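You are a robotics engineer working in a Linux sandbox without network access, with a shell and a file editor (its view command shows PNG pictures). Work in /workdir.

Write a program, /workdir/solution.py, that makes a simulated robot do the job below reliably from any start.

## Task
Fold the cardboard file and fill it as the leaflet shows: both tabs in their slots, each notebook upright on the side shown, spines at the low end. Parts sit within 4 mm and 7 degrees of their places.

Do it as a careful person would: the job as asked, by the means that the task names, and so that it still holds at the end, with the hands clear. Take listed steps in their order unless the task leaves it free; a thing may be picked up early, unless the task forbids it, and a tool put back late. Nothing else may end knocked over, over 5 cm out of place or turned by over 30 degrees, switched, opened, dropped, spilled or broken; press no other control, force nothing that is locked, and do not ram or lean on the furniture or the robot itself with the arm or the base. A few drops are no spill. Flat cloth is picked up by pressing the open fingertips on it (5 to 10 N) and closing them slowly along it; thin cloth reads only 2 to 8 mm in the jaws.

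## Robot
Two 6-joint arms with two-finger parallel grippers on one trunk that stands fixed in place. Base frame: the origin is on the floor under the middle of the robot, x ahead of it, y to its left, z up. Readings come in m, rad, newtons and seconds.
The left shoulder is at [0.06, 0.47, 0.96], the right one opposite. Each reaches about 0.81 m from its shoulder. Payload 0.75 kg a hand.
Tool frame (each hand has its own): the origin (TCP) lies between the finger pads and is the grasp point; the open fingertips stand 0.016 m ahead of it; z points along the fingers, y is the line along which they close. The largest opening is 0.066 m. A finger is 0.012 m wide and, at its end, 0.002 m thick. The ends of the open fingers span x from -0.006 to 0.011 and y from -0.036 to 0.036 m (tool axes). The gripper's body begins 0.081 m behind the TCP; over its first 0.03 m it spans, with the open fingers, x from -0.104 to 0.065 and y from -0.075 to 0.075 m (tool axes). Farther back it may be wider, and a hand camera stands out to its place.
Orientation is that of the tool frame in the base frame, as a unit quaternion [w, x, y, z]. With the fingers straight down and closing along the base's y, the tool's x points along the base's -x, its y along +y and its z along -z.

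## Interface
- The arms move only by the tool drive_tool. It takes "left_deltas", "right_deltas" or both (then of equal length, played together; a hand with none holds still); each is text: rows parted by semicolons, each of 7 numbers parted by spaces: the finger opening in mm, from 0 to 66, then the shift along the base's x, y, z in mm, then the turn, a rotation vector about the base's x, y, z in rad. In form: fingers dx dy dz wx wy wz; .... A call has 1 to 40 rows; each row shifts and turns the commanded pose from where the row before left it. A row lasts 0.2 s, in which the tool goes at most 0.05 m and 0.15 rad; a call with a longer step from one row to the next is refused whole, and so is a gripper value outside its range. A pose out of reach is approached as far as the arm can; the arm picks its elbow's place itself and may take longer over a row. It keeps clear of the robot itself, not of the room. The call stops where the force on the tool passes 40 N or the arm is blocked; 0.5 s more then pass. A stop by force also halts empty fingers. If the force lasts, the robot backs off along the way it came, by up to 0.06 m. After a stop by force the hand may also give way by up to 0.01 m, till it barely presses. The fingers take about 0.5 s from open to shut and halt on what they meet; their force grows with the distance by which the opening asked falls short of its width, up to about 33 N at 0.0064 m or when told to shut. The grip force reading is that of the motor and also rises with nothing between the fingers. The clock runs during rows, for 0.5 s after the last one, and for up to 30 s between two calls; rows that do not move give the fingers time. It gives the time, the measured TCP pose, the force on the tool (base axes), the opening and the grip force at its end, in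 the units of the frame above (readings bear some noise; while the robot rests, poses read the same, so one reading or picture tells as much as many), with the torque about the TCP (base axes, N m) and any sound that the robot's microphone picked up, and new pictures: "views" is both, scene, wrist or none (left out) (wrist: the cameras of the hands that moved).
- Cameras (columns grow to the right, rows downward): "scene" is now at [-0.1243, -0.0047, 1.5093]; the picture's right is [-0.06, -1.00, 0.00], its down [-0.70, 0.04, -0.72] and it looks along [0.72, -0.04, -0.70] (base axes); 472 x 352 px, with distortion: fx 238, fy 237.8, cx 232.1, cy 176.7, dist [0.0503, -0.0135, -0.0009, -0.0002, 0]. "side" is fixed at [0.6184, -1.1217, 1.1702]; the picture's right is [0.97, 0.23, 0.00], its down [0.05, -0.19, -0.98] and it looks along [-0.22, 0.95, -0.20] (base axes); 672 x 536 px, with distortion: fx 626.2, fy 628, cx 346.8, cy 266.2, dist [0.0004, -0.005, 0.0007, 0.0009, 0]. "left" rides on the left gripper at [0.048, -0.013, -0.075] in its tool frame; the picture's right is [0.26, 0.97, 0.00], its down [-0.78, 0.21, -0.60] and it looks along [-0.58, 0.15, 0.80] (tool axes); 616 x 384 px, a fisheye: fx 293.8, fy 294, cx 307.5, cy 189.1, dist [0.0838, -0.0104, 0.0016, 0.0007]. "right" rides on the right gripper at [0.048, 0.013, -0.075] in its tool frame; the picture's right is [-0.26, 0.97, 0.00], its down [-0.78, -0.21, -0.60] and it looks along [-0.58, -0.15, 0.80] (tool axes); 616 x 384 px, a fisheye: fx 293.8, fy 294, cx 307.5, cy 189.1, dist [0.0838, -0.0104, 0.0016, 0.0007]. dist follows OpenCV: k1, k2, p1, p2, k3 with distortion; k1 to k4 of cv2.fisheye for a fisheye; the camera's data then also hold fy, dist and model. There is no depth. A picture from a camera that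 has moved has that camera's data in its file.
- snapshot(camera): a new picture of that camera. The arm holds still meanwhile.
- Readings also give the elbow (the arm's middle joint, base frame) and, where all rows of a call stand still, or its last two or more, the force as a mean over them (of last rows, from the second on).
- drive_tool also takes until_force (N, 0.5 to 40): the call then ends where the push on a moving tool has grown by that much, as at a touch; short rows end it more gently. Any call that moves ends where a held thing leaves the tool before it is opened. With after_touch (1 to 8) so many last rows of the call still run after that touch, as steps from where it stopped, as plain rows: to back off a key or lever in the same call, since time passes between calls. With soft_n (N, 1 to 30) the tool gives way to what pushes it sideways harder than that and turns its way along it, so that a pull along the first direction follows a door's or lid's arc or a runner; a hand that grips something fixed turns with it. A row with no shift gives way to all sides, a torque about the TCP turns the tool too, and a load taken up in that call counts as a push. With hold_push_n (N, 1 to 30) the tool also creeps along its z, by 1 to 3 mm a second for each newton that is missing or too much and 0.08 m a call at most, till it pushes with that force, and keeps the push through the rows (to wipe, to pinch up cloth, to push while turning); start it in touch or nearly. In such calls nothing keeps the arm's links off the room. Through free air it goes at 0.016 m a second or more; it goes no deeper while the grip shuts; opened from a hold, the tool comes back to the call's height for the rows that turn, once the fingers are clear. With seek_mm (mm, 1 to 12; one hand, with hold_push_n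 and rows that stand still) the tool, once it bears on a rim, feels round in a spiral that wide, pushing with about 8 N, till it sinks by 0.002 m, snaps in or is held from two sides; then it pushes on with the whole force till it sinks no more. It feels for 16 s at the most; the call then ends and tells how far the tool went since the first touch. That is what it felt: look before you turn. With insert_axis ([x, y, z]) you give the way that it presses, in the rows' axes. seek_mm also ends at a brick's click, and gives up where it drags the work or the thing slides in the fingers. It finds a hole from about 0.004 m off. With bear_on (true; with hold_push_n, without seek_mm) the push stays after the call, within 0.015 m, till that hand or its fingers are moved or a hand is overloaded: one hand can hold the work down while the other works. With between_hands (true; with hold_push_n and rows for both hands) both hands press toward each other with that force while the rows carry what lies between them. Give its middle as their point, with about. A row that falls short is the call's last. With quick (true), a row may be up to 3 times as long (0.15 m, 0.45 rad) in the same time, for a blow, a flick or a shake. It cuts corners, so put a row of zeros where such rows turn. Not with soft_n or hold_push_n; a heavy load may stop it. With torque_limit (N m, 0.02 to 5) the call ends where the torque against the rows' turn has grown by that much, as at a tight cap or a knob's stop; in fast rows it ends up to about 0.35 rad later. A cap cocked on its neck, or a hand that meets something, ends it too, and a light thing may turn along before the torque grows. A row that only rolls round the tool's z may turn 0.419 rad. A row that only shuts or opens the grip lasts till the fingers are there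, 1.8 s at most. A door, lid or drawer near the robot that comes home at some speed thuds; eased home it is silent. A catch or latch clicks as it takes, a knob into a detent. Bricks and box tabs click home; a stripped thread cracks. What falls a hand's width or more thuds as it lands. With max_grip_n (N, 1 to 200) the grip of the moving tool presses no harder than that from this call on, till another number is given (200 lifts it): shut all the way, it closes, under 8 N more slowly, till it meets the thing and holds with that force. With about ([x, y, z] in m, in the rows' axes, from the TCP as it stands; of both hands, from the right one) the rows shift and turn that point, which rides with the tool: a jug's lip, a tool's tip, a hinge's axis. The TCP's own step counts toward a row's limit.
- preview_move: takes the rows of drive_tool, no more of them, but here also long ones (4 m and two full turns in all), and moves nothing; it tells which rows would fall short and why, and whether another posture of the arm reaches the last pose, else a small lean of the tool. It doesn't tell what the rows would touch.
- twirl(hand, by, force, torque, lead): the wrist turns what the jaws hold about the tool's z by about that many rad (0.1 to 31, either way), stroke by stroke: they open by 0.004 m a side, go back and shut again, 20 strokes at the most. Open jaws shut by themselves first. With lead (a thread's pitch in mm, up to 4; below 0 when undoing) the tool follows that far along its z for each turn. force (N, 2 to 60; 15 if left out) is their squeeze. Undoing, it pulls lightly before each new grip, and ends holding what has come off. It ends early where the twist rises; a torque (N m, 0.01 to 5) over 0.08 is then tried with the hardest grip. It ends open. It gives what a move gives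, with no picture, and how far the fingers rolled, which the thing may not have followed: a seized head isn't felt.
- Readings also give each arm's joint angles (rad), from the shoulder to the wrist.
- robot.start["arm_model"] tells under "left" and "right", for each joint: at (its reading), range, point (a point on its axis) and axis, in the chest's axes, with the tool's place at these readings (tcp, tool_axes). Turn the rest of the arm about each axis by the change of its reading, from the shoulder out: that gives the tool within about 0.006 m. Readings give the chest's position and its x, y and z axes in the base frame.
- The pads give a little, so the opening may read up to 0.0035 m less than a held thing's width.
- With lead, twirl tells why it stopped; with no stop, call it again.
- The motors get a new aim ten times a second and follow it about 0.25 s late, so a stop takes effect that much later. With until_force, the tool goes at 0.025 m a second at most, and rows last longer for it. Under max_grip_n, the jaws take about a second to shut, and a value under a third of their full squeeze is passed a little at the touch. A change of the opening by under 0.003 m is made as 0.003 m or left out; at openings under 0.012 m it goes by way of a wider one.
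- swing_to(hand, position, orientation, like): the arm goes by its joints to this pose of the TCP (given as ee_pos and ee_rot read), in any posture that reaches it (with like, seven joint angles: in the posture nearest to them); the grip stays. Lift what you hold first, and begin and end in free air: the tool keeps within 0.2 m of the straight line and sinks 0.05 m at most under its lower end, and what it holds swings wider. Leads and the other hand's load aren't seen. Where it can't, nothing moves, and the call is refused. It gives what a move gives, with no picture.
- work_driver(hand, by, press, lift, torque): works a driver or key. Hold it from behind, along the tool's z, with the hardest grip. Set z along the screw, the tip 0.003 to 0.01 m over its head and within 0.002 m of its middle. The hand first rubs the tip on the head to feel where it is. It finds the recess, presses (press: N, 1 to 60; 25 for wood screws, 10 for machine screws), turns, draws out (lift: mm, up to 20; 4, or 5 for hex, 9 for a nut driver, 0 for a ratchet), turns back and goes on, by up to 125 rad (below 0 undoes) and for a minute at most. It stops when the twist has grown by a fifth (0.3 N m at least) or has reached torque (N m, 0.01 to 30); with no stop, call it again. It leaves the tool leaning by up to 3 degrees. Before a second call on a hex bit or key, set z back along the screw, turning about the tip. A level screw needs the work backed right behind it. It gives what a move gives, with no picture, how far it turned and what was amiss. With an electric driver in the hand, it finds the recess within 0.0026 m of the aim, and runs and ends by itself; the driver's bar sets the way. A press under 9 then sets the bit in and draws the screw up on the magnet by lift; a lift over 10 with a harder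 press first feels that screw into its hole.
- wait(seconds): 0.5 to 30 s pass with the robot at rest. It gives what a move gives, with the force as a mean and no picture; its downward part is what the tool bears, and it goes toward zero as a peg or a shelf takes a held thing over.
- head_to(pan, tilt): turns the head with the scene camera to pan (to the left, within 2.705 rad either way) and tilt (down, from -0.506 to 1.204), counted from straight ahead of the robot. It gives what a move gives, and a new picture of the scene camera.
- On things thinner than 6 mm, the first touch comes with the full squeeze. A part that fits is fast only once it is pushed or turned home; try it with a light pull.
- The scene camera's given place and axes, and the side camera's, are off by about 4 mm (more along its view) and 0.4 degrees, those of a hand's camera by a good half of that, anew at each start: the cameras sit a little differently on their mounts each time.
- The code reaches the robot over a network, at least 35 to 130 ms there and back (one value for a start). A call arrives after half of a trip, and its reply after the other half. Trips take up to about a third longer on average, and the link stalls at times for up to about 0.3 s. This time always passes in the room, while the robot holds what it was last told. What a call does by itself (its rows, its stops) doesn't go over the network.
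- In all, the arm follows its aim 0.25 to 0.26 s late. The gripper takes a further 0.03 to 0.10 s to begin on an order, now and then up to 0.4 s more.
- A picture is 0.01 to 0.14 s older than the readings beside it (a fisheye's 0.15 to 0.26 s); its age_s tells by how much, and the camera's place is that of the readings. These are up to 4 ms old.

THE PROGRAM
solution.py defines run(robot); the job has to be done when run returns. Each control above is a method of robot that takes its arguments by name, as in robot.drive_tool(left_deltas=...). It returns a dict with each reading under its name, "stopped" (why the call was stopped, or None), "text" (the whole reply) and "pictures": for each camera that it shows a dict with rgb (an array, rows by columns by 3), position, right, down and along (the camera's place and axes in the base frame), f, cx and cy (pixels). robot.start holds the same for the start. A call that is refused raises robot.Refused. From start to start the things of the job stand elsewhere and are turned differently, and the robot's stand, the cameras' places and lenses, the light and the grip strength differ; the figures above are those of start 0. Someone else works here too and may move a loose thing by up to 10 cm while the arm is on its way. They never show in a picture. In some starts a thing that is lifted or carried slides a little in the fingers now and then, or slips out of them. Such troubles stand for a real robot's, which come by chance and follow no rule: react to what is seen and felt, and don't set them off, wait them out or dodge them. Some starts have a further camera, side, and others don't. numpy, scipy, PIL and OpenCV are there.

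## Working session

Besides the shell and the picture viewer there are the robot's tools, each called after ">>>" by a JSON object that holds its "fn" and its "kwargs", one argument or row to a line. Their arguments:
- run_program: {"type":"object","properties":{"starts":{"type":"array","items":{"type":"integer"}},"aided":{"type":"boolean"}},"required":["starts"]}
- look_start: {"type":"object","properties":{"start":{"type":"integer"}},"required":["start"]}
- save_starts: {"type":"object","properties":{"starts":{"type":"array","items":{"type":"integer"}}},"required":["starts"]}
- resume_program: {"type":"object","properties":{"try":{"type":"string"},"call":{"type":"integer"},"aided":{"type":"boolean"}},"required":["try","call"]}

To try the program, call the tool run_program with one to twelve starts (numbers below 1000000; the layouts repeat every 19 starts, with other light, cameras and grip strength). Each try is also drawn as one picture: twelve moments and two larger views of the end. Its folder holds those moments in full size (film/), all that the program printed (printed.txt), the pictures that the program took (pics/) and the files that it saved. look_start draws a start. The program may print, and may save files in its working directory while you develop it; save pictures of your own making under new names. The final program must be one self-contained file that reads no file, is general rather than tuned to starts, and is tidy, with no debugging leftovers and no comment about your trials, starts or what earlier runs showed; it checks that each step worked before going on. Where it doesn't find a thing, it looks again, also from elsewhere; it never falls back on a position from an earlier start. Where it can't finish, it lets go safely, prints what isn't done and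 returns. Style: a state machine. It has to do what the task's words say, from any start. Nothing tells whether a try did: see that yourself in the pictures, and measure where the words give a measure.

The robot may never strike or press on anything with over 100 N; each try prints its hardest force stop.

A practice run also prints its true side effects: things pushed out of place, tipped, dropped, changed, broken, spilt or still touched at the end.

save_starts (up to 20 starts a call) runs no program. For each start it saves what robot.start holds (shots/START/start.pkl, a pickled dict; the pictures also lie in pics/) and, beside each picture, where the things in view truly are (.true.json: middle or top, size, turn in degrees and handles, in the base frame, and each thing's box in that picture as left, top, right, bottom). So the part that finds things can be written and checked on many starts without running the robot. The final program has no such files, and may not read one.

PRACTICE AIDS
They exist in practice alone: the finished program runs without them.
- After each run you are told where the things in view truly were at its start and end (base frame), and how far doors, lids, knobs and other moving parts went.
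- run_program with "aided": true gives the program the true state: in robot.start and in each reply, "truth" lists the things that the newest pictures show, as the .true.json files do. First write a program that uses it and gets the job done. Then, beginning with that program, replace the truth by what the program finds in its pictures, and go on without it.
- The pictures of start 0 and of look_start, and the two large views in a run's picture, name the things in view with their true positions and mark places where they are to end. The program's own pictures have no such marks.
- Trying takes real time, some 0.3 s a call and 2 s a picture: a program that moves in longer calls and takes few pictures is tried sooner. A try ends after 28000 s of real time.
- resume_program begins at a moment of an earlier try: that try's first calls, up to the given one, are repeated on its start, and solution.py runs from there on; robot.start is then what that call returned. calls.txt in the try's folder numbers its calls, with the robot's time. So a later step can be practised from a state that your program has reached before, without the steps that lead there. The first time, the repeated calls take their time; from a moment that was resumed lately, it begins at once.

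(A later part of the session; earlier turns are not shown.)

```bash
cd /workdir; ls; ls dev; wc -l dev/*.py; cat dev/bot.py
```

```text
dev
pics
runs
shots
solution.py
start0
__pycache__
a.png
an1.py
an2.py
an3.py
an4.py
blank.py
bot.py
fit0.py
geo.py
lib.py
m_left0.png
m_left1.png
m_scene0.png
m_scene1.png
m_side0.png
m_side1.png
o
ops.py
ops_old.py
plan.py
show.py
t1.py
top.py
   29 dev/an1.py
   36 dev/an2.py
   20 dev/an3.py
   24 dev/an4.py
   64 dev/blank.py
  137 dev/bot.py
   63 dev/fit0.py
   35 dev/geo.py
   64 dev/lib.py
  160 dev/ops.py
  122 dev/ops_old.py
  132 dev/plan.py
   19 dev/show.py
    8 dev/t1.py
   15 dev/top.py
  928 total
import sys; sys.path.insert(0,'/workdir/dev')
from lib import *
def interp(A,B,t):
    return T(rv(logR(B[:3,:3]@A[:3,:3].T)*t)@A[:3,:3],A[:3,3]+t*(B[:3,3]-A[:3,3]))
def camT(p): return T(np.array([p['right'],p['down'],p['along']]).T,p['position'])
SAG=np.array([0,2.9,2.0,10,8,0])*1e-3
COMP=np.array([2.3,2.9,2.0,10,8,0])*1e-3
F0=np.array([3,8,9.5,5,6.5,4.5])*1e-3; F1=np.array([0,1.2,0,0,0,0])*1e-3
OFF5={'left':np.radians([-1.35,0.2,-0.95,3.3,1.65,-0.25]),'right':np.radians([0.2,0.3,0,-1.2,0.1,-0.5])}
class Arm:
    def __init__(s,b,h):
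        s.b=b; s.h=h; s.off=np.zeros(6); s.dir=np.zeros(6); s.bias=np.zeros(6); s.load=np.zeros(3); s.cmd=pose(b.last,h); s.goal=s.q(); s.open=b.last[h+'_opening']*1000
    def q(s):
        q=q6(s.b.last[s.h+'_joint angles']); J=jac(s.h,q)[:3]; e=np.array(s.b.last[s.h+'_ee_pos'])-fk(s.h,q)[:3,3]
        return q+np.linalg.solve(J.T@J+np.eye(6)*0.02,J.T@e)
    def pose(s): return fk(s.h,s.q()+s.off)
    def aim(s): return fk(s.h,s.goal+s.off)
    def force(s): return np.array(s.b.last[s.h+'_ft_force'])
    def ff(s,q,d):
        t=torque(s.h,q); tl=jac(s.h,q)[:3].T@s.load; k=0.6*np.clip(tl/3,-1,1); d=k+(1-abs(k))*d; return q-SAG*t+COMP*tl+d*(F0+F1*abs(t+tl))+s.bias
    def path(s,goals,v=0.02,w=0.1):
        A=s.aim(); out=[]
        for B in goals:
            n=max(1,int(np.ceil(max(np.linalg.norm(B[:3,3]-A[:3,3])/v,np.linalg.norm(logR(B[:3,:3]@A[:3,:3].T))/w))))
            out+=[interp(A,B,(i+1)/n) for i in range(n)]; A=B
        return out
    def rows(s,path,op):
        rows=[]; op=np.broadcast_to(s.open if op is None else op,len(path))
        for M,o in zip(path,op):
            q=near(s.h,M,s.goal+s.off)
            if q is None: raise RuntimeError('no ik %s %s'%(s.h,M[:3,3]))
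            q=q-s.off; s.dir=np.clip(s.dir+(q-s.goal)/0.0015,-1,1); s.goal=q
            C=fk(s.h,s.ff(q,s.dir)); d=C[:3,3]-s.cmd[:3,3]; a=logR(C[:3,:3]@s.cmd[:3,:3].T)
            k=min(1,0.049/max(np.linalg.norm(d),1e-9),0.148/max(np.linalg.norm(a),1e-9)); d*=k; a*=k
            s.cmd=T(rv(a)@s.cmd[:3,:3],s.cmd[:3,3]+d); rows.append([o,*d*1000,*a]); s.open=o
        return rows
    def swing(s,M,q=None):
        if q is None:
            qs=sorted(ik(s.h,M),key=lambda q:abs(q[3])+0.3*abs(q[5])); q=qs[0]
        q=q-s.off; s.dir=np.clip((q-s.q())/0.01,-1,1); s.goal=q; qc=s.ff(q,s.dir); s.cmd=fk(s.h,qc)
        s.b.last=s.b.r.swing_to(hand=s.h,position=s.cmd[:3,3].tolist(),orientation=R2q(s.cmd[:3,:3]),like=q7(qc))
    def move(s,*goals,op=None,v=0.02,w=0.1,**kw):
        import re
        path=s.path(goals,v,w); op=np.broadcast_to(s.open if op is None else op,len(path)); i=0
        while i<len(path):
            r=s.b.play({s.h:s.rows(path[i:i+40],op[i:i+40])},**kw)
            if r['stopped'] and 'left the tool' in r['text']: i+=int(re.search(r'stopped in row (\d+)',r['text'])[1]); i=min(i,len(path)-1) if s.b.n%50 else i
            elif r['stopped']: break
            else: i+=40
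        return r
    def fix(s,n=2,tol=0.0012):
        for i in range(n):
            M=s.aim(); 
            if np.linalg.norm(s.pose()[:3,3]-M[:3,3])<tol: break
            q=s.q(); e=s.goal-q; same=e*s.dir>0
            s.bias+=np.where(same,e,0.5*e*0); s.dir=np.where(same|(abs(e)<0.0015),s.dir,np.sign(e)); s.bias-=np.where(~same&(abs(e)>=0.0015),0,0)
            s.move(M)
    def press(s,f,n=4):
        f=np.array(f,float); rows=[]; M=s.aim(); f0=s.load.copy(); tl=jac(s.h,s.goal)[:3].T@(f-f0); d0=s.dir.copy()
        d1=np.where(abs(COMP*tl)>0.001,np.sign(tl),d0)
        for i in range(n):
            s.load=f0+(f-f0)*(i+1)/n; s.dir=d0+(d1-d0)*(i+1)/n; rows+=s.rows([M],None)
        return s.b.play({s.h:rows})
    def grip(s,op,**kw): s.open=op; return s.b.play({s.h:[[op,0,0,0,0,0,0]]},**kw)
    def err(s): return diff(s.pose(),s.aim())
class Bot:
    def __init__(s,robot,off=None):
        s.r=robot; s.last=robot.start; s.shots=[]; s.arm={h:Arm(s,h) for h in SH}; s.L=s.arm['left']; s.R=s.arm['right']; s.out=open('out.txt','w',buffering=1); s.n=0
        if off:
            for h in SH: s.arm[h].off=off[h]
    def mark(s,name,**extra):
        s.wait(0.5); n=s.r._n
        pickle.dump(({h:{k:v for k,v in vars(a).items() if k!='b'} for h,a in s.arm.items()},extra),open(name+'.mark','wb')); s.pr('MARK',name,n,s.last['time_s'])
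    def load(s,run,name):
        import glob
        st,extra=pickle.load(open(glob.glob('/workdir/runs/%s*/%s.mark'%(run,name))[0],'rb'))
        for h in st: vars(s.arm[h]).update(st[h])
        return extra
    def pr(s,*a): print(*a,file=s.out)
    def play(s,rows,**kw):
        n=max(len(r) for r in rows.values())
        rows={h:r+[[r[-1][0],0,0,0,0,0,0]]*(n-len(r)) for h,r in rows.items()}
        for i in range(0,n,40):
            txt={h+'_deltas':'; '.join('%.1f %.3f %.3f %.3f %.6f %.6f %.6f'%tuple(r) for r in rr[i:i+40]) for h,rr in rows.items()}
            s.last=s.r.drive_tool(**txt,**kw); s.n+=1
            extra=[l for l in s.last['text'].split('\n') if not l.startswith(('time_s','left_','right_','chest','head','stops so')) and 'joints allow' not in l]
            if extra: s.pr('  TEXT',extra)
            if s.last['stopped']:
                for h in rows:
                    a=s.arm[h]; a.goal=a.q(); a.dir*=0; a.cmd=fk(h,a.ff(a.goal,a.dir))
                break
        return s.last
    def wait(s,t=0.5): s.last=s.r.wait(seconds=t)
    def snap(s,cam):
        r=s.r.snapshot(camera=cam); s.shots.append((cam,{**s.last,**r})); s.truth={t['name'].replace('cardboard file','').strip():t for t in r.get('truth',[])}; return r['pictures'][cam]
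    def angles(s,tag='',cam='side'):
        s.snap(cam); t=s.truth; ab=lambda n:''.join(w[0] for w in n.split())
        s.pr(tag,{ab(n):round(x['now']) for n,x in t.items() if 'now' in x and abs(x['now'])>0.6},(t['']['centre'],t['']['yaw'],t['']['tilt']) if '' in t else None)
    def save(s): pickle.dump((None,s.shots,s.r.start),open('log.pkl','wb'))
def tool(F,p,z,y,tip=(0,0,0.016)):
    R=F[:3,:3]@frame_zy(z,y); return T(R,F[:3,:3]@(np.array(p)/1000)+F[:3,3]-R@np.array(tip))
def dirv(az,pitch): az,pitch=np.radians([az,pitch]); return np.array([np.cos(az)*np.cos(pitch),np.sin(az)*np.cos(pitch),-np.sin(pitch)])
def local(F,M,tip=(0,0,0.016)): return (inv(F)@M@np.r_[tip,1])[:3]*1000
def touch(b,A,P,z,F,tip=(0,0,0.016),step=2.5,verbose=False):
    A.move(P(z),v=0.008); z0=local(F,A.pose(),tip)[2]-z; prev=z0
    while z>-15:
        z-=step; A.move(P(z),v=0.005); m=local(F,A.pose(),tip)[2]
        if m-z-z0>2.0: break
    b.pr('touch',A.h,'cmd',z,'meas',local(F,A.pose(),tip),'contact cmd',m-z0,A.force()); return m-z0

def trueF(b):
    from fit0 import file_true
    F=file_true({('cardboard file '+k).strip():v for k,v in b.truth.items()}); F[2,3]=0.74; return F
def hinge(p,axis,a): return T(p=np.array(p)/1000)@T(rv(np.radians(a)*np.array(axis,float)))@T(p=-np.array(p)/1000)
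def pt(M,p): return (M@np.r_[np.array(p)/1000,1])[:3]*1000
def track(h,path,q0):
    qs=[q0]
    for M in path:
        q=near(h,M,qs[-1])
        if q is None or abs(q-qs[-1]).max()>0.6: return None
        qs.append(q)
    return np.array(qs)
def dense(goals,v=0.02,w=0.1):
    out=[goals[0]]; A=goals[0]
    for B in goals[1:]:
        n=max(1,int(np.ceil(max(np.linalg.norm(B[:3,3]-A[:3,3])/v,np.linalg.norm(logR(B[:3,:3]@A[:3,:3].T))/w))))
        out+=[interp(A,B,(i+1)/n) for i in range(n)]; A=B
    return out
FLIP=T(Rz(np.pi))
def options(h,goals,flips=(0,1)):
    out=[]
    for f in flips:
        path=dense([M@FLIP if f else M for M in goals])
        for q0 in ik(h,path[0]):
            qs=track(h,path,q0)
            if qs is not None: out.append((round(float(min((qs-LO).min(),(HI-qs).min(),abs(qs[:,4]).min(),qs[:,2].min()-0.3)),2),f,q0))
    return sorted(out,key=lambda o:-o[0])
```

```bash
cd /workdir; cat dev/lib.py dev/blank.py dev/plan.py
```

```text
import numpy as np, pickle, time
from scipy.spatial.transform import Rotation as Ro
def q2R(q): return Ro.from_quat([q[1],q[2],q[3],q[0]]).as_matrix()
def R2q(R):
    q=Ro.from_matrix(R).as_quat(); return [float(q[3]),float(q[0]),float(q[1]),float(q[2])]
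def rv(v): return Ro.from_rotvec(v).as_matrix()
def logR(R): return Ro.from_matrix(R).as_rotvec()
def Rx(a): return rv([a,0,0])
def Ry(a): return rv([0,a,0])
def Rz(a): return rv([0,0,a])
def T(R=np.eye(3),p=(0,0,0)):
    M=np.eye(4); M[:3,:3]=R; M[:3,3]=p; return M
def inv(M): return T(M[:3,:3].T,-M[:3,:3].T@M[:3,3])
DOWN=np.diag([-1.,1,-1])
def unit(v): v=np.asarray(v,float); return v/np.linalg.norm(v)
def frame_zy(z,y):
    z=unit(z); y=unit(np.asarray(y,float)-z*np.dot(y,z)); return np.array([np.cross(y,z),y,z]).T
SH={'left':np.array([0.06,0.47,0.96]),'right':np.array([0.06,-0.47,0.96])}
SG={'left':np.array([-1,1,1,-1,1,-1.]),'right':np.ones(6)}
LO=np.array([-3.05,-1.815,0.035,-3.05,-1.83,-3.05]); HI=np.array([3.05,1.22,3.106,3.05,2.199,3.05])
L2=np.hypot(0.3,0.06); A2=np.arctan2(0.06,0.3); L3=0.3; L6=0.1997
def q6(q7): return np.array([q7[i] for i in (0,1,3,4,5,6)])
def q7(q): return [float(q[0]),float(q[1]),0.0]+[float(x) for x in q[2:]]
def chain(h,q):
    q=q*SG[h]; R1=Rz(q[0]); R2=R1@Ry(q[1]); e=SH[h]+R2@[0.06,0,0.3]; R3=R2@Ry(q[2]); w=e+R3@[0,0,L3]
    R4=R3@Rz(q[3]); R5=R4@Ry(q[4]); R6=R5@Rz(q[5]); p=w+R6@[0,0,L6]
    ax=np.array([[0,0,1.],R1[:,1],R1[:,1],R3[:,2],R4[:,1],R5[:,2]])*SG[h][:,None]
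    pts=np.array([SH[h],SH[h],e,w,w,w])
    return T(R6,p),ax,pts
def fk(h,q): return chain(h,q)[0]
def jac(h,q):
    M,ax,pts=chain(h,q); return np.vstack([np.cross(ax,M[:3,3]-pts).T,ax.T])
def ik(h,M):
    w=M[:3,3]-L6*M[:3,2]-SH[h]; d=np.linalg.norm(w)
    c=(d*d-L2*L2-L3*L3)/(2*L2*L3)
    if abs(c)>1: return []
    b=np.arccos(c); a1=np.arctan2(w[1],w[0]); el=np.arctan2(np.hypot(w[0],w[1]),w[2])
    a2=el-np.arctan2(L3*np.sin(b),L2+L3*np.cos(b))-A2; a3=b+A2
    Rw=(Rz(a1)@Ry(a2+a3)).T@M[:3,:3]; out=[]
    for s in (1,-1):
        a5=s*np.arccos(np.clip(Rw[2,2],-1,1)); a4=np.arctan2(s*Rw[1,2],s*Rw[0,2]); a6=np.arctan2(s*Rw[2,1],-s*Rw[2,0])
        q=np.array([a1,a2,a3,a4,a5,a6])*SG[h]
        if np.all(q>LO) and np.all(q<HI): out.append(q)
    return out
def pose(r,h): return T(q2R(r[h+'_ee_rot']),r[h+'_ee_pos'])
def diff(A,B):
    return np.r_[(A[:3,3]-B[:3,3])*1000,np.degrees(logR(A[:3,:3]@B[:3,:3].T))]
np.set_printoptions(precision=2,suppress=True,linewidth=200)
if __name__=='__main__':
    for s in range(4):
        d=pickle.load(open(f'/workdir/shots/{s}/start.pkl','rb'))
        for h in SH:
            m=d['arm_model'][h]; q=q6(m['at']); M=fk(h,q)
            print(h,diff(M,pose(d,h)),diff(M,T(np.array(m['tool_axes']).T,np.array(m['tcp'])+[0,0,.96])),[x-q for x in ik(h,M)][0])
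            p=d['pictures'][h]; C=T(np.array([p['right'],p['down'],p['along']]).T,p['position'])
            print(np.round(inv(pose(d,h))@C,4)[:3].tolist(),p['f'],p['fy'],p['cx'],p['cy'],p['dist'].tolist())
def torque(h,q,com=(-0.015,0,-0.13),mh=0.9):
    M,ax,pts=chain(h,q); g=np.array([0,0,-9.81]); t=np.zeros(6)
    for k,p,m in [(2,.6*pts[2]+.4*pts[1],0.8),(3,.5*pts[3]+.5*pts[2],0.75),(6,M[:3,3]+M[:3,:3]@com,mh)]:
        t[:k]+=(ax[:k]*np.cross(p-pts[:k],g*m)).sum(1)
    return t
def near(h,M,q):
    s=ik(h,M)
    return min(s,key=lambda x:abs(x-q).sum()) if s else None
from bot import *
# name: parent, hinge point, axis, outline (flat, mm)
def strip(x0,x1,w0,w1): return [(x0,-w0),(x1,-w1),(x1,w1),(x0,w0)]
PAN={'base':(None,None,None,strip(-97.3,97.2,31.5,31.5))}
for n,s in (('f',-1),('s',1)):
    m=lambda o:[(x,s*y) for x,y in o]
    PAN[n+'s']=('base',(0,s*31.5),(s,0,0),m([(-94,31.5),(-94,89.3),(58.5,152.7),(94,152.7),(94,31.5)]))
    PAN[n+'ste']=(n+'s',(94,0),(0,-1,0),m([(94,35),(94,149.5),(121.5,138.7),(121.5,39),(117.5,35)]))
    PAN[n+'sle']=(n+'s',(-94,0),(0,1,0),m([(-94,35),(-94,87.5),(-121.4,75.5),(-121.4,39),(-117.5,35)]))
for n,s,x in (('t',1,(97.2,218.1,225,343.8)),('l',-1,(-97.3,-155.4,-162.2,-218.3))):
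    PAN[n+'ow']=('base',(x[0],0),(0,-s,0),strip(x[0],x[1],33,33))
    PAN[n+'wt']=(n+'ow',(x[1],0),(0,-s,0),strip(x[1],x[2],28.7,28.7))
    PAN[n+'iw']=(n+'wt',(x[2],0),(0,-s,0),strip(x[2],x[3],28.8,25.6))
def frame(name,ang):
    par,p,ax,_=PAN[name]
    if par is None: return np.eye(4)
    return frame(par,ang)@hinge((*p,1.5),ax,ang.get(name,0))
ab=lambda n:''.join(w[0] for w in n.split())
def state(b,cam='side'):
    """true base frame and hinge angles from the aid"""
    b.snap(cam); ang=dict(getattr(b,'ang',{})); t=b.truth
    for c in ('left','scene'):
        if sum('now' in x for x in t.values())<12: b.snap(c); t={**t,**b.truth}
    b.stale=[k for k in PAN if k!='base' and k not in [ab(n) for n in t]]
    ang.update({ab(n):x['now'] for n,x in t.items() if 'now' in x}); b.ang=ang
    A=[];B=[];U=[];V=[]
    for n,x in t.items():
        k=ab(n) or 'base'
        if k not in PAN or 'leaflet' in n: continue
        if k=='base': A.append([0,0,1.5]); B.append(x['centre'])
        else:
            par,p,ax,o=PAN[k]; M=frame(k,ang); U.append(M[:3,:3]@ax); V.append(x['axis'])
            if k in PIV: A.append(pt(M,PIV[k])); B.append(x['pivot'])
    A=np.array(A)/1000; B=np.array(B); a0,b0=A.mean(0),B.mean(0)
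    R=Ro.align_vectors(np.vstack([B-b0,0.1*np.array(V)]),np.vstack([A-a0,0.1*np.array(U)]))[0].as_matrix()
    return T(R,b0-R@a0),ang
PIV={k:(*v[1],1.5) for k,v in PAN.items() if v[0]}
PIV.update(fste=(94,-92.8,1.5),sste=(94,92.8,1.5),fsle=(-94,-61.2,1.5),ssle=(-94,61.2,1.5))
def G(p,z,y=(0,0,1),tip=0.016): return tool(np.eye(4),p,z,y,(0,0,tip))
def show(b,tag):
    F,ang=state(b); b.pr(tag,' '.join('%s%s %.0f'%(k,'?'*(k in b.stale),ang[k]) for k in PAN if abs(ang.get(k,0))>0.7),(F[:3,3]*1000).round(0),Ro.from_matrix(F[:3,:3]).as_euler('ZYX',degrees=True).round(0),'op %.1f'%(b.last['left_opening']*1000),b.L.force()); return F,ang
def start(b,A,goals,flips=(0,1),up=0.0):
    """pick the wrist posture for a path, swing to its first pose; gives the flip"""
    o=options(A.h,goals,flips); b.pr('opts',[(x[0],x[1]) for x in o]); X=FLIP if o[0][1] else np.eye(4)
    A.swing(goals[0]@X,o[0][2]); return X
def back(M,d): return M@T(p=(0,0,-d/1000))
def up(M,d): return T(p=(0,0,d/1000))@M
def place(x,y,yaw): return T(Rz(np.radians(yaw)),(x,y,0.74))
def under(M,q,op,z=4.0):
    """same orientation, with the lower fingertip at world point q, z mm over the table"""
    n=M[:3,1]*np.sign(M[2,1]); tip=np.array([q[0],q[1],0.74+z/1000]); return T(M[:3,:3],tip+n*op/2000-M[:3,2]*0.016)
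def ear(b,name,F,a,W,q,gam,t0=40,t1=135,W2=None):
    L=b.L; e=1 if name[2]=='t' else -1; s=1 if name[0]=='s' else -1
    g=G((e*q[0],s*q[1],1.5),(-e*np.cos(np.radians(gam)),-s*np.sin(np.radians(gam)),0))
    P=lambda F,t:F@frame(name,{**a,name:t})@g
    U=under(P(F,t0),pt(F@frame(name,a),(e*(q[0]+4),s*(q[1]+2),0))/1000,26); h=unit(U[:3,2]*[1,1,0])
    U0=T(p=-0.03*h)@U
    X=start(b,L,[up(U0,70),U0,U,P(F,t0),P(W,t0),P(W,90),P(W,t1)]); g=g@X; U=U@X; U0=U0@X
    L.move(U0,op=26); L.move(U,v=0.008); show(b,'under')
    L.move(*[interp(U,P(F,t0),k) for k in (.25,.5,.75,1,1,1)],op=[20,14,8,0,0,0],v=1); show(b,'grip')
    L.move(P(W,t0))
    for t in (70,100,120,t1):
        L.move(P(W,t-10),P(W,t)); show(b,'fold %d'%t)
    b.wait(2); L.move(P(W,110),P(W,85),*([P(W2,85)] if W2 is not None else [])); L.grip(24); L.move(back(L.aim(),70)); return show(b,'free')
from blank import *
def vik(h,M):
    """joints (2 branches, ..., 6), elbow, wrist, reach margin"""
    R=M[...,:3,:3]; wr=M[...,:3,3]-L6*R[...,2]; w=wr-SH[h]; d2=(w*w).sum(-1)
    b=np.arccos(np.clip((d2-L2*L2-L3*L3)/(2*L2*L3),-1,1)); a1=np.arctan2(w[...,1],w[...,0]); el=np.arctan2(np.hypot(w[...,0],w[...,1]),w[...,2])
    e=el-np.arctan2(L3*np.sin(b),L2+L3*np.cos(b)); a2=e-A2; a3=b+A2; c1,s1,c,s=np.cos(a1),np.sin(a1),np.cos(a2+a3),np.sin(a2+a3)
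    B=np.stack([np.stack([c1*c,s1*c,-s],-1),np.stack([-s1,c1,0*s],-1),np.stack([c1*s,s1*s,c],-1)],-2); W=B@R
    q=np.stack([np.stack([a1,a2,a3,np.arctan2(k*W[...,1,2],k*W[...,0,2]),k*np.arccos(np.clip(W[...,2,2],-1,1)),np.arctan2(k*W[...,2,1],-k*W[...,2,0])],-1) for k in (1,-1)])*SG[h]
    return q,SH[h]+L2*np.stack([c1*np.sin(e),s1*np.sin(e),np.cos(e)],-1),wr,b
BALL=np.array([(0,-.055,-.095,.026),(0,.055,-.095,.026),(0,0,-.095,.026),(-.08,0,-.1,.03),(.048,0,-.078,.022),(0,0,-.14,.04),(0,0,-.2,.045),(0,0,-.045,.028)])
def boxd(P,B,half):
    Q=abs((P-B[:3,3])@B[:3,:3])-half
    return np.linalg.norm(np.maximum(Q,0),axis=-1)+np.minimum(Q.max(-1),0)
PLAT=(T(p=(-0.1,0,0.7)),np.array([.275,.62,.13]))
def score(h,M,obs):
    """M (...,n,4,4) -> margin (2,...) in rad; 20 mm of room counts 0.3"""
    q,el,wr,b=vik(h,M)
    m=np.minimum(0.1+np.minimum(q-LO,HI-q).min(-1),np.minimum(abs(q[...,4]),b-0.25)).min(-1)
    m=np.where(abs(np.diff(q,axis=-2)).max((-1,-2))>1.0,-1,m)
    P=np.einsum('...ij,kj->...ki',M[...,:3,:3],BALL[:,:3])+M[...,None,:3,3]
    P=np.concatenate([P,np.stack([wr+(el-wr)*t for t in (.25,.5)],-2)],-2); r=np.r_[BALL[:,3],.04,.04]
    d=np.min([boxd(P,*o) for o in obs+[PLAT]]+[np.hypot(*(P[...,:2]-SH[h][:2]).T).T-0.09+np.maximum(P[...,2]-1.0,0)],0)-r
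    return np.minimum(m,15*d.min((-1,-2))),(P[...,2]-0.74-r)[...,:7].min((-1,-2)),q
def outline(a): return np.array([pt(frame(k,a),(*p,1.5)) for k,v in PAN.items() for p in v[3]])/1000
def room(W,a,obs):
    P=np.einsum('...ij,kj->...ki',W[...,:3,:3],outline(a))+W[...,None,:3,3]
    return np.min([boxd(P,*o) for o in obs+[PLAT]],0).min(-1)
OBS5=[(T(Rz(np.radians(-100))@Rx(np.radians(-28)),(0.715,0.017,0.873)),np.array([.21,.01,.15])),(T(Rz(np.radians(-5)),(0.374,-0.331,0.85)),np.array([.085,.085,.11])),(T(p=(0.8,0.4,0.76)),np.array([.1,.12,.02]))]
GRID=np.array([place(x,y,t) for x in np.arange(.26,.56,.025) for y in np.arange(0.1,.43,.025) for t in range(-140,-19,10)])
def best_place(goals,a,obs=OBS5,h='left',F=None):
    path=np.array(dense(goals,0.04,0.2)); Ws=GRID[room(GRID,a,obs)>0.025]
    s=np.array([score(h,Ws[:,None]@(path@X),obs)[0] for X in (np.eye(4),FLIP)]).max((0,1)); c=np.minimum(s,0.45)
    if F is not None: c=c-0.5*np.linalg.norm(Ws[:,:3,3]-F[:3,3],axis=1)-0.1*np.linalg.norm(Ws[:,:3,0]-F[:3,0],axis=1)
    k=c.argmax(); return Ws[k],s[k],(s>0.25).sum()
def begin(b,A,goals,obs=OBS5):
    path=np.array(dense(goals,0.04,0.2)); r=[score(A.h,path@X,obs) for X in (np.eye(4),FLIP)]; s=np.array([x[0] for x in r])
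    f,k=np.unravel_index(s.argmax(),s.shape); b.pr('margin %.2f table %.0f'%(s.max(),r[f][1]*1000),f,k); X=FLIP if f else np.eye(4)
    A.swing(goals[0]@X,r[f][2][k,0]); return X
def xyt(W): return np.round([W[0,3],W[1,3],np.degrees(np.arctan2(W[1,0],W[0,0]))],2)
def grasp_path(name,a,q,gam,t0,t1,edge=None):
    """face grip: q flat tip point, gam flat azimuth of the tool"""
    g=G((*q,1.5),(np.cos(np.radians(gam)),np.sin(np.radians(gam)),0)); P=lambda t:frame(name,{**a,name:t})@g
    return [up(back(P(t0),40),60),back(P(t0),40)]+[P(t) for t in np.linspace(t0,t1,5)]
if __name__=='__main__':
    a=dict(fs=17,ss=17)
    for n,q,gs,t1 in (('ssle',(-101,60),(-35,-20,0),130),('fsle',(-101,-60),(35,20,0),130),('sste',(101,110),(-145,-160,180),130),('fste',(101,-110),(145,160,180),130),('ss',(20,90),(-90,-70),100),('fs',(20,-90),(90,70),100)):
        for g in gs:
            t=time.time(); W,s,k=best_place(grasp_path(n,a,q,g,42,t1),a,F=place(.38,.24,-90)); print(n,g,xyt(W),round(s,2),k,round(time.time()-t,1))
def marg(h,goals,obs=OBS5):
    path=np.array(dense(goals,0.04,0.2)); return max(score(h,path@X,obs)[0].max() for X in (np.eye(4),FLIP))
def foldop(b,name,F,a,q,gam,t0,t1,W=None,W2=None,rel=None,op=26,lift=True,hold=2):
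    """q: flat tip point, gam: flat azimuth of the tool"""
    L=b.L; W=F if W is None else W; W2=W if W2 is None else W2; rel=0.62*t1 if rel is None else rel
    d=np.array([np.cos(np.radians(gam)),np.sin(np.radians(gam)),0]); g=G((*q,1.5),d)
    P=lambda F,t:F@frame(name,{**a,name:t})@g
    if lift:
        c=pt(F@frame(name,a),(*(np.array(q)-4*d[:2]),0))/1000; U=under(P(F,t0),c,op,max(4,c[2]*1000-750)); U0=T(p=-0.03*unit(U[:3,2]*[1,1,0]))@U; pre=[up(U0,70),U0,U]
    else: U=P(F,t0); pre=[back(U,60),back(U,30),U]
    X=begin(b,L,pre+[P(F,t0)]+[P(W,t) for t in np.linspace(t0,t1,5)]+[P(W,rel),P(W2,rel),back(P(W2,rel),60)]); g=g@X; U=U@X
    L.move(pre[1]@X,op=op); L.move(U,v=0.008)
    L.move(*[interp(U,P(F,t0),k) for k in (.25,.5,.75,1,1,1)],op=np.array([.77,.55,.3,0,0,0])*op,v=1); show(b,'grip')
    L.move(P(W,t0)); L.move(*[P(W,t) for t in np.linspace(t0,t1,10)]); show(b,'fold %d'%t1)
    b.wait(hold); L.move(*[P(W,t) for t in np.linspace(t1,rel,5)],P(W2,rel)); L.grip(24); L.move(back(L.aim(),60),up(back(L.aim(),60),40)); return show(b,'free '+name)

def flatten(b,F,X0,half=28):
    L=b.L; P=lambda z:tool(F,(X0,0,z),(0,0,-1),(1,0,0)); X=begin(b,L,[P(80),P(0)])
    L.move(P(50)@X,op=2*half); L.move(P(3)@X,v=0.006); L.press((0,0,-10)); show(b,'pressed'); b.wait(2); L.press((0,0,0)); L.move(P(80)@X); return show(b,'flat')

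def jaw(F,a,c):
    """tool with its fingertips at a and c (mm in F)"""
    a,c=np.array(a,float),np.array(c,float); y=unit(c-a); return tool(F,(a+c)/2,np.array([0,0,-1.])+y*y[2],y)
def hook(b,F,H,u,r,d,es,press=18,grip=12,gap=5,zb=0.3):
    """H hinge point (xy), u outward direction, r flap length, d finger A inside the hinge"""
    L=b.L; u=np.r_[unit(u),0]; H=np.r_[H,0.]; Z=np.array([0,0,1.])
    a=H-d*u+3*Z; c=lambda e,g=0:H+(r+g)*(np.cos(np.radians(e))*u+np.sin(np.radians(e))*Z)+zb*Z
    P0=jaw(F,a,c(0,gap)); X=begin(b,L,[up(P0,60),P0]+[jaw(F,a,c(e)) for e in es])
    L.move(up(P0,15)@X,op=d+r+gap); z=touch(b,L,lambda z:up(P0,z-1.5)@X,9,F); dz=z-1.5; b.pr('dz',dz)
    L.move(up(P0,dz)@X); L.press((0,0,-press)); L.grip(0,max_grip_n=grip); w=b.last['left_opening']*1000; show(b,'hooked')
    for e in es:
        L.move(up(jaw(F,a,c(e)),dz)@X,w=0.04); show(b,'e %d'%e); b.pr('   chord %.1f'%np.linalg.norm(c(e)-a),b.last['left_grasp_force'],L.err())
        if b.last['left_grasp_force']<3: break
    b.wait(2); L.load[:]=0; L.move(up(L.aim(),3),op=min(66,b.last['left_opening']*1000+30)); L.move(up(L.aim(),70)); return show(b,'free')

def hook(b,F,H,u,r,d,es,press=24,sq=4,gap=5,zb=0.0,verbose=True):
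    L=b.L; u=np.r_[unit(u),0]; H=np.r_[H,0.]; Z=np.array([0,0,1.])
    a=H-d*u+3*Z; c=lambda e,g=0:H+(r+g)*(np.cos(np.radians(e))*u+np.sin(np.radians(e))*Z)+zb*Z
    P0=jaw(F,a,c(0,gap)); X=begin(b,L,[up(P0,60),P0]+[jaw(F,a,c(e)) for e in es])
    L.move(up(P0,15)@X,op=d+r+gap); z=touch(b,L,lambda z:up(P0,z-1.5)@X,9,F); dz=z-1.5
    L.move(up(P0,dz)@X); L.press((0,0,-press)); L.grip(d+r-sq,max_grip_n=200); w=b.last['left_opening']*1000; show(b,'hooked')
    for e in es:
        L.move(up(jaw(F,a,c(e)),dz)@X,w=0.04,op=np.linalg.norm(c(e)-a)-sq)
        if verbose: show(b,'e %d'%e); b.pr('   chord %.1f'%np.linalg.norm(c(e)-a),b.last['left_grasp_force'],L.err())
    b.wait(2); L.load[:]=0; L.move(up(L.aim(),3),op=66); L.move(up(L.aim(),70)); return show(b,'free')

def hook(b,F,H,u,r,d,e1,press=24,grip=14,gap=5,zb=0.0,w=0.05):
    L=b.L; u=np.r_[unit(u),0]; H=np.r_[H,0.]; Z=np.array([0,0,1.])
    a=H-d*u+3*Z; c=lambda e,g=0:H+(r+g)*(np.cos(np.radians(e))*u+np.sin(np.radians(e))*Z)+zb*Z
    es=np.linspace(0,e1,6); P0=jaw(F,a,c(0,gap)); X=begin(b,L,[up(P0,60),P0]+[jaw(F,a,c(e)) for e in es])
    op=d+r+gap; L.move(up(P0,15)@X,op=op); L.move(up(P0,1)@X,v=0.004)
    still=lambda o,n:[[o,0,0,0,0,0,0]]*n
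    rows=still(op,6)+still(0,1)+L.rows(L.path([up(jaw(F,a,c(e)),1)@X for e in es[1:]],0.02,w),0)+still(0,10)
    t=b.last['time_s']; b.play({'left':rows},hold_push_n=press,max_grip_n=grip); b.pr(len(rows),b.last['time_s']-t,b.last['left_grasp_force'],L.err()); show(b,'hooked')
    L.cmd=pose(b.last,'left'); L.goal=L.q()
    L.grip(66); L.move(up(L.aim(),70)); b.pr(L.err()); return show(b,'free')

def hook(b,F,H,u,r,d,es,press=24,grip=14,gap=5,zb=0.0,verbose=True):
    L=b.L; u=np.r_[unit(u),0]; H=np.r_[H,0.]; Z=np.array([0,0,1.])
    a=H-d*u+3*Z; c=lambda e,g=0:H+(r+g)*(np.cos(np.radians(e))*u+np.sin(np.radians(e))*Z)+zb*Z
    P0=jaw(F,a,c(0,gap)); X=begin(b,L,[up(P0,60),P0]+[jaw(F,a,c(e)) for e in es])
    L.move(up(P0,15)@X,op=d+r+gap); z=touch(b,L,lambda z:up(P0,z-1.5)@X,9,F); dz=z-1.5
    L.move(up(P0,dz)@X); L.press((0,0,-press)); L.grip(0,max_grip_n=grip); show(b,'hooked')
    for e in es:
        L.move(up(jaw(F,a,c(e)),dz)@X,w=0.04)
        if verbose: show(b,'e %d'%e); b.pr('   chord %.1f'%np.linalg.norm(c(e)-a),b.last['left_grasp_force'],L.err())
        if b.last['left_grasp_force']<3 or b.last['left_opening']<0.01: break
    b.wait(2); L.load[:]=0; L.move(up(L.aim(),5),op=b.last['left_opening']*1000+8); L.move(up(L.aim(),70)); return show(b,'free')

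def earop(b,F,name,press=24,grip=14,d=28,gap=7,verbose=True):
    L=b.L; e_=1 if name[2]=='t' else -1; s=1 if name[0]=='s' else -1; r=27.5
    u=np.array([e_,0,0.]); H=np.array([94*e_,s*(95 if e_>0 else 58),0.]); Z=np.array([0,0,1.]); a=H-d*u+3*Z
    c=lambda e,g=0:H+(r+g)*(np.cos(np.radians(e))*u+np.sin(np.radians(e))*Z)-0.5*Z
    P0=jaw(F,a,c(0,gap)); X=begin(b,L,[up(P0,60),P0,jaw(F,a,c(60))]); P=lambda p:up(jaw(F,a,p),1)@X
    say=(lambda t:(show(b,t),b.pr('   ',b.last['left_grasp_force'],L.err()))) if verbose else lambda t:0
    L.move(up(P0,15)@X,op=d+r+gap); L.move(P(c(0,gap)),v=0.004); L.press((0,0,-press))
    L.grip(0,max_grip_n=grip); say('hooked')
    L.move(P(c(27)),w=0.04); b.wait(1); say('first')
    L.move(P(c(0,gap)),op=d+r+gap,w=0.06); say('back')
    L.grip(0,max_grip_n=grip); L.move(P(c(30)),P(c(60)),w=0.05); say('second')
    v=unit(c(60)-a); ws=[42,37,32,27,22]
    for w in ws:
        L.move(P(a+w*v),op=w-2,max_grip_n=20); say('w %d'%w)
    b.wait(2); L.load[:]=0; L.move(up(P(a+50*v),4),op=50,v=0.005); L.move(up(L.aim(),70)); return show(b,'free')
```

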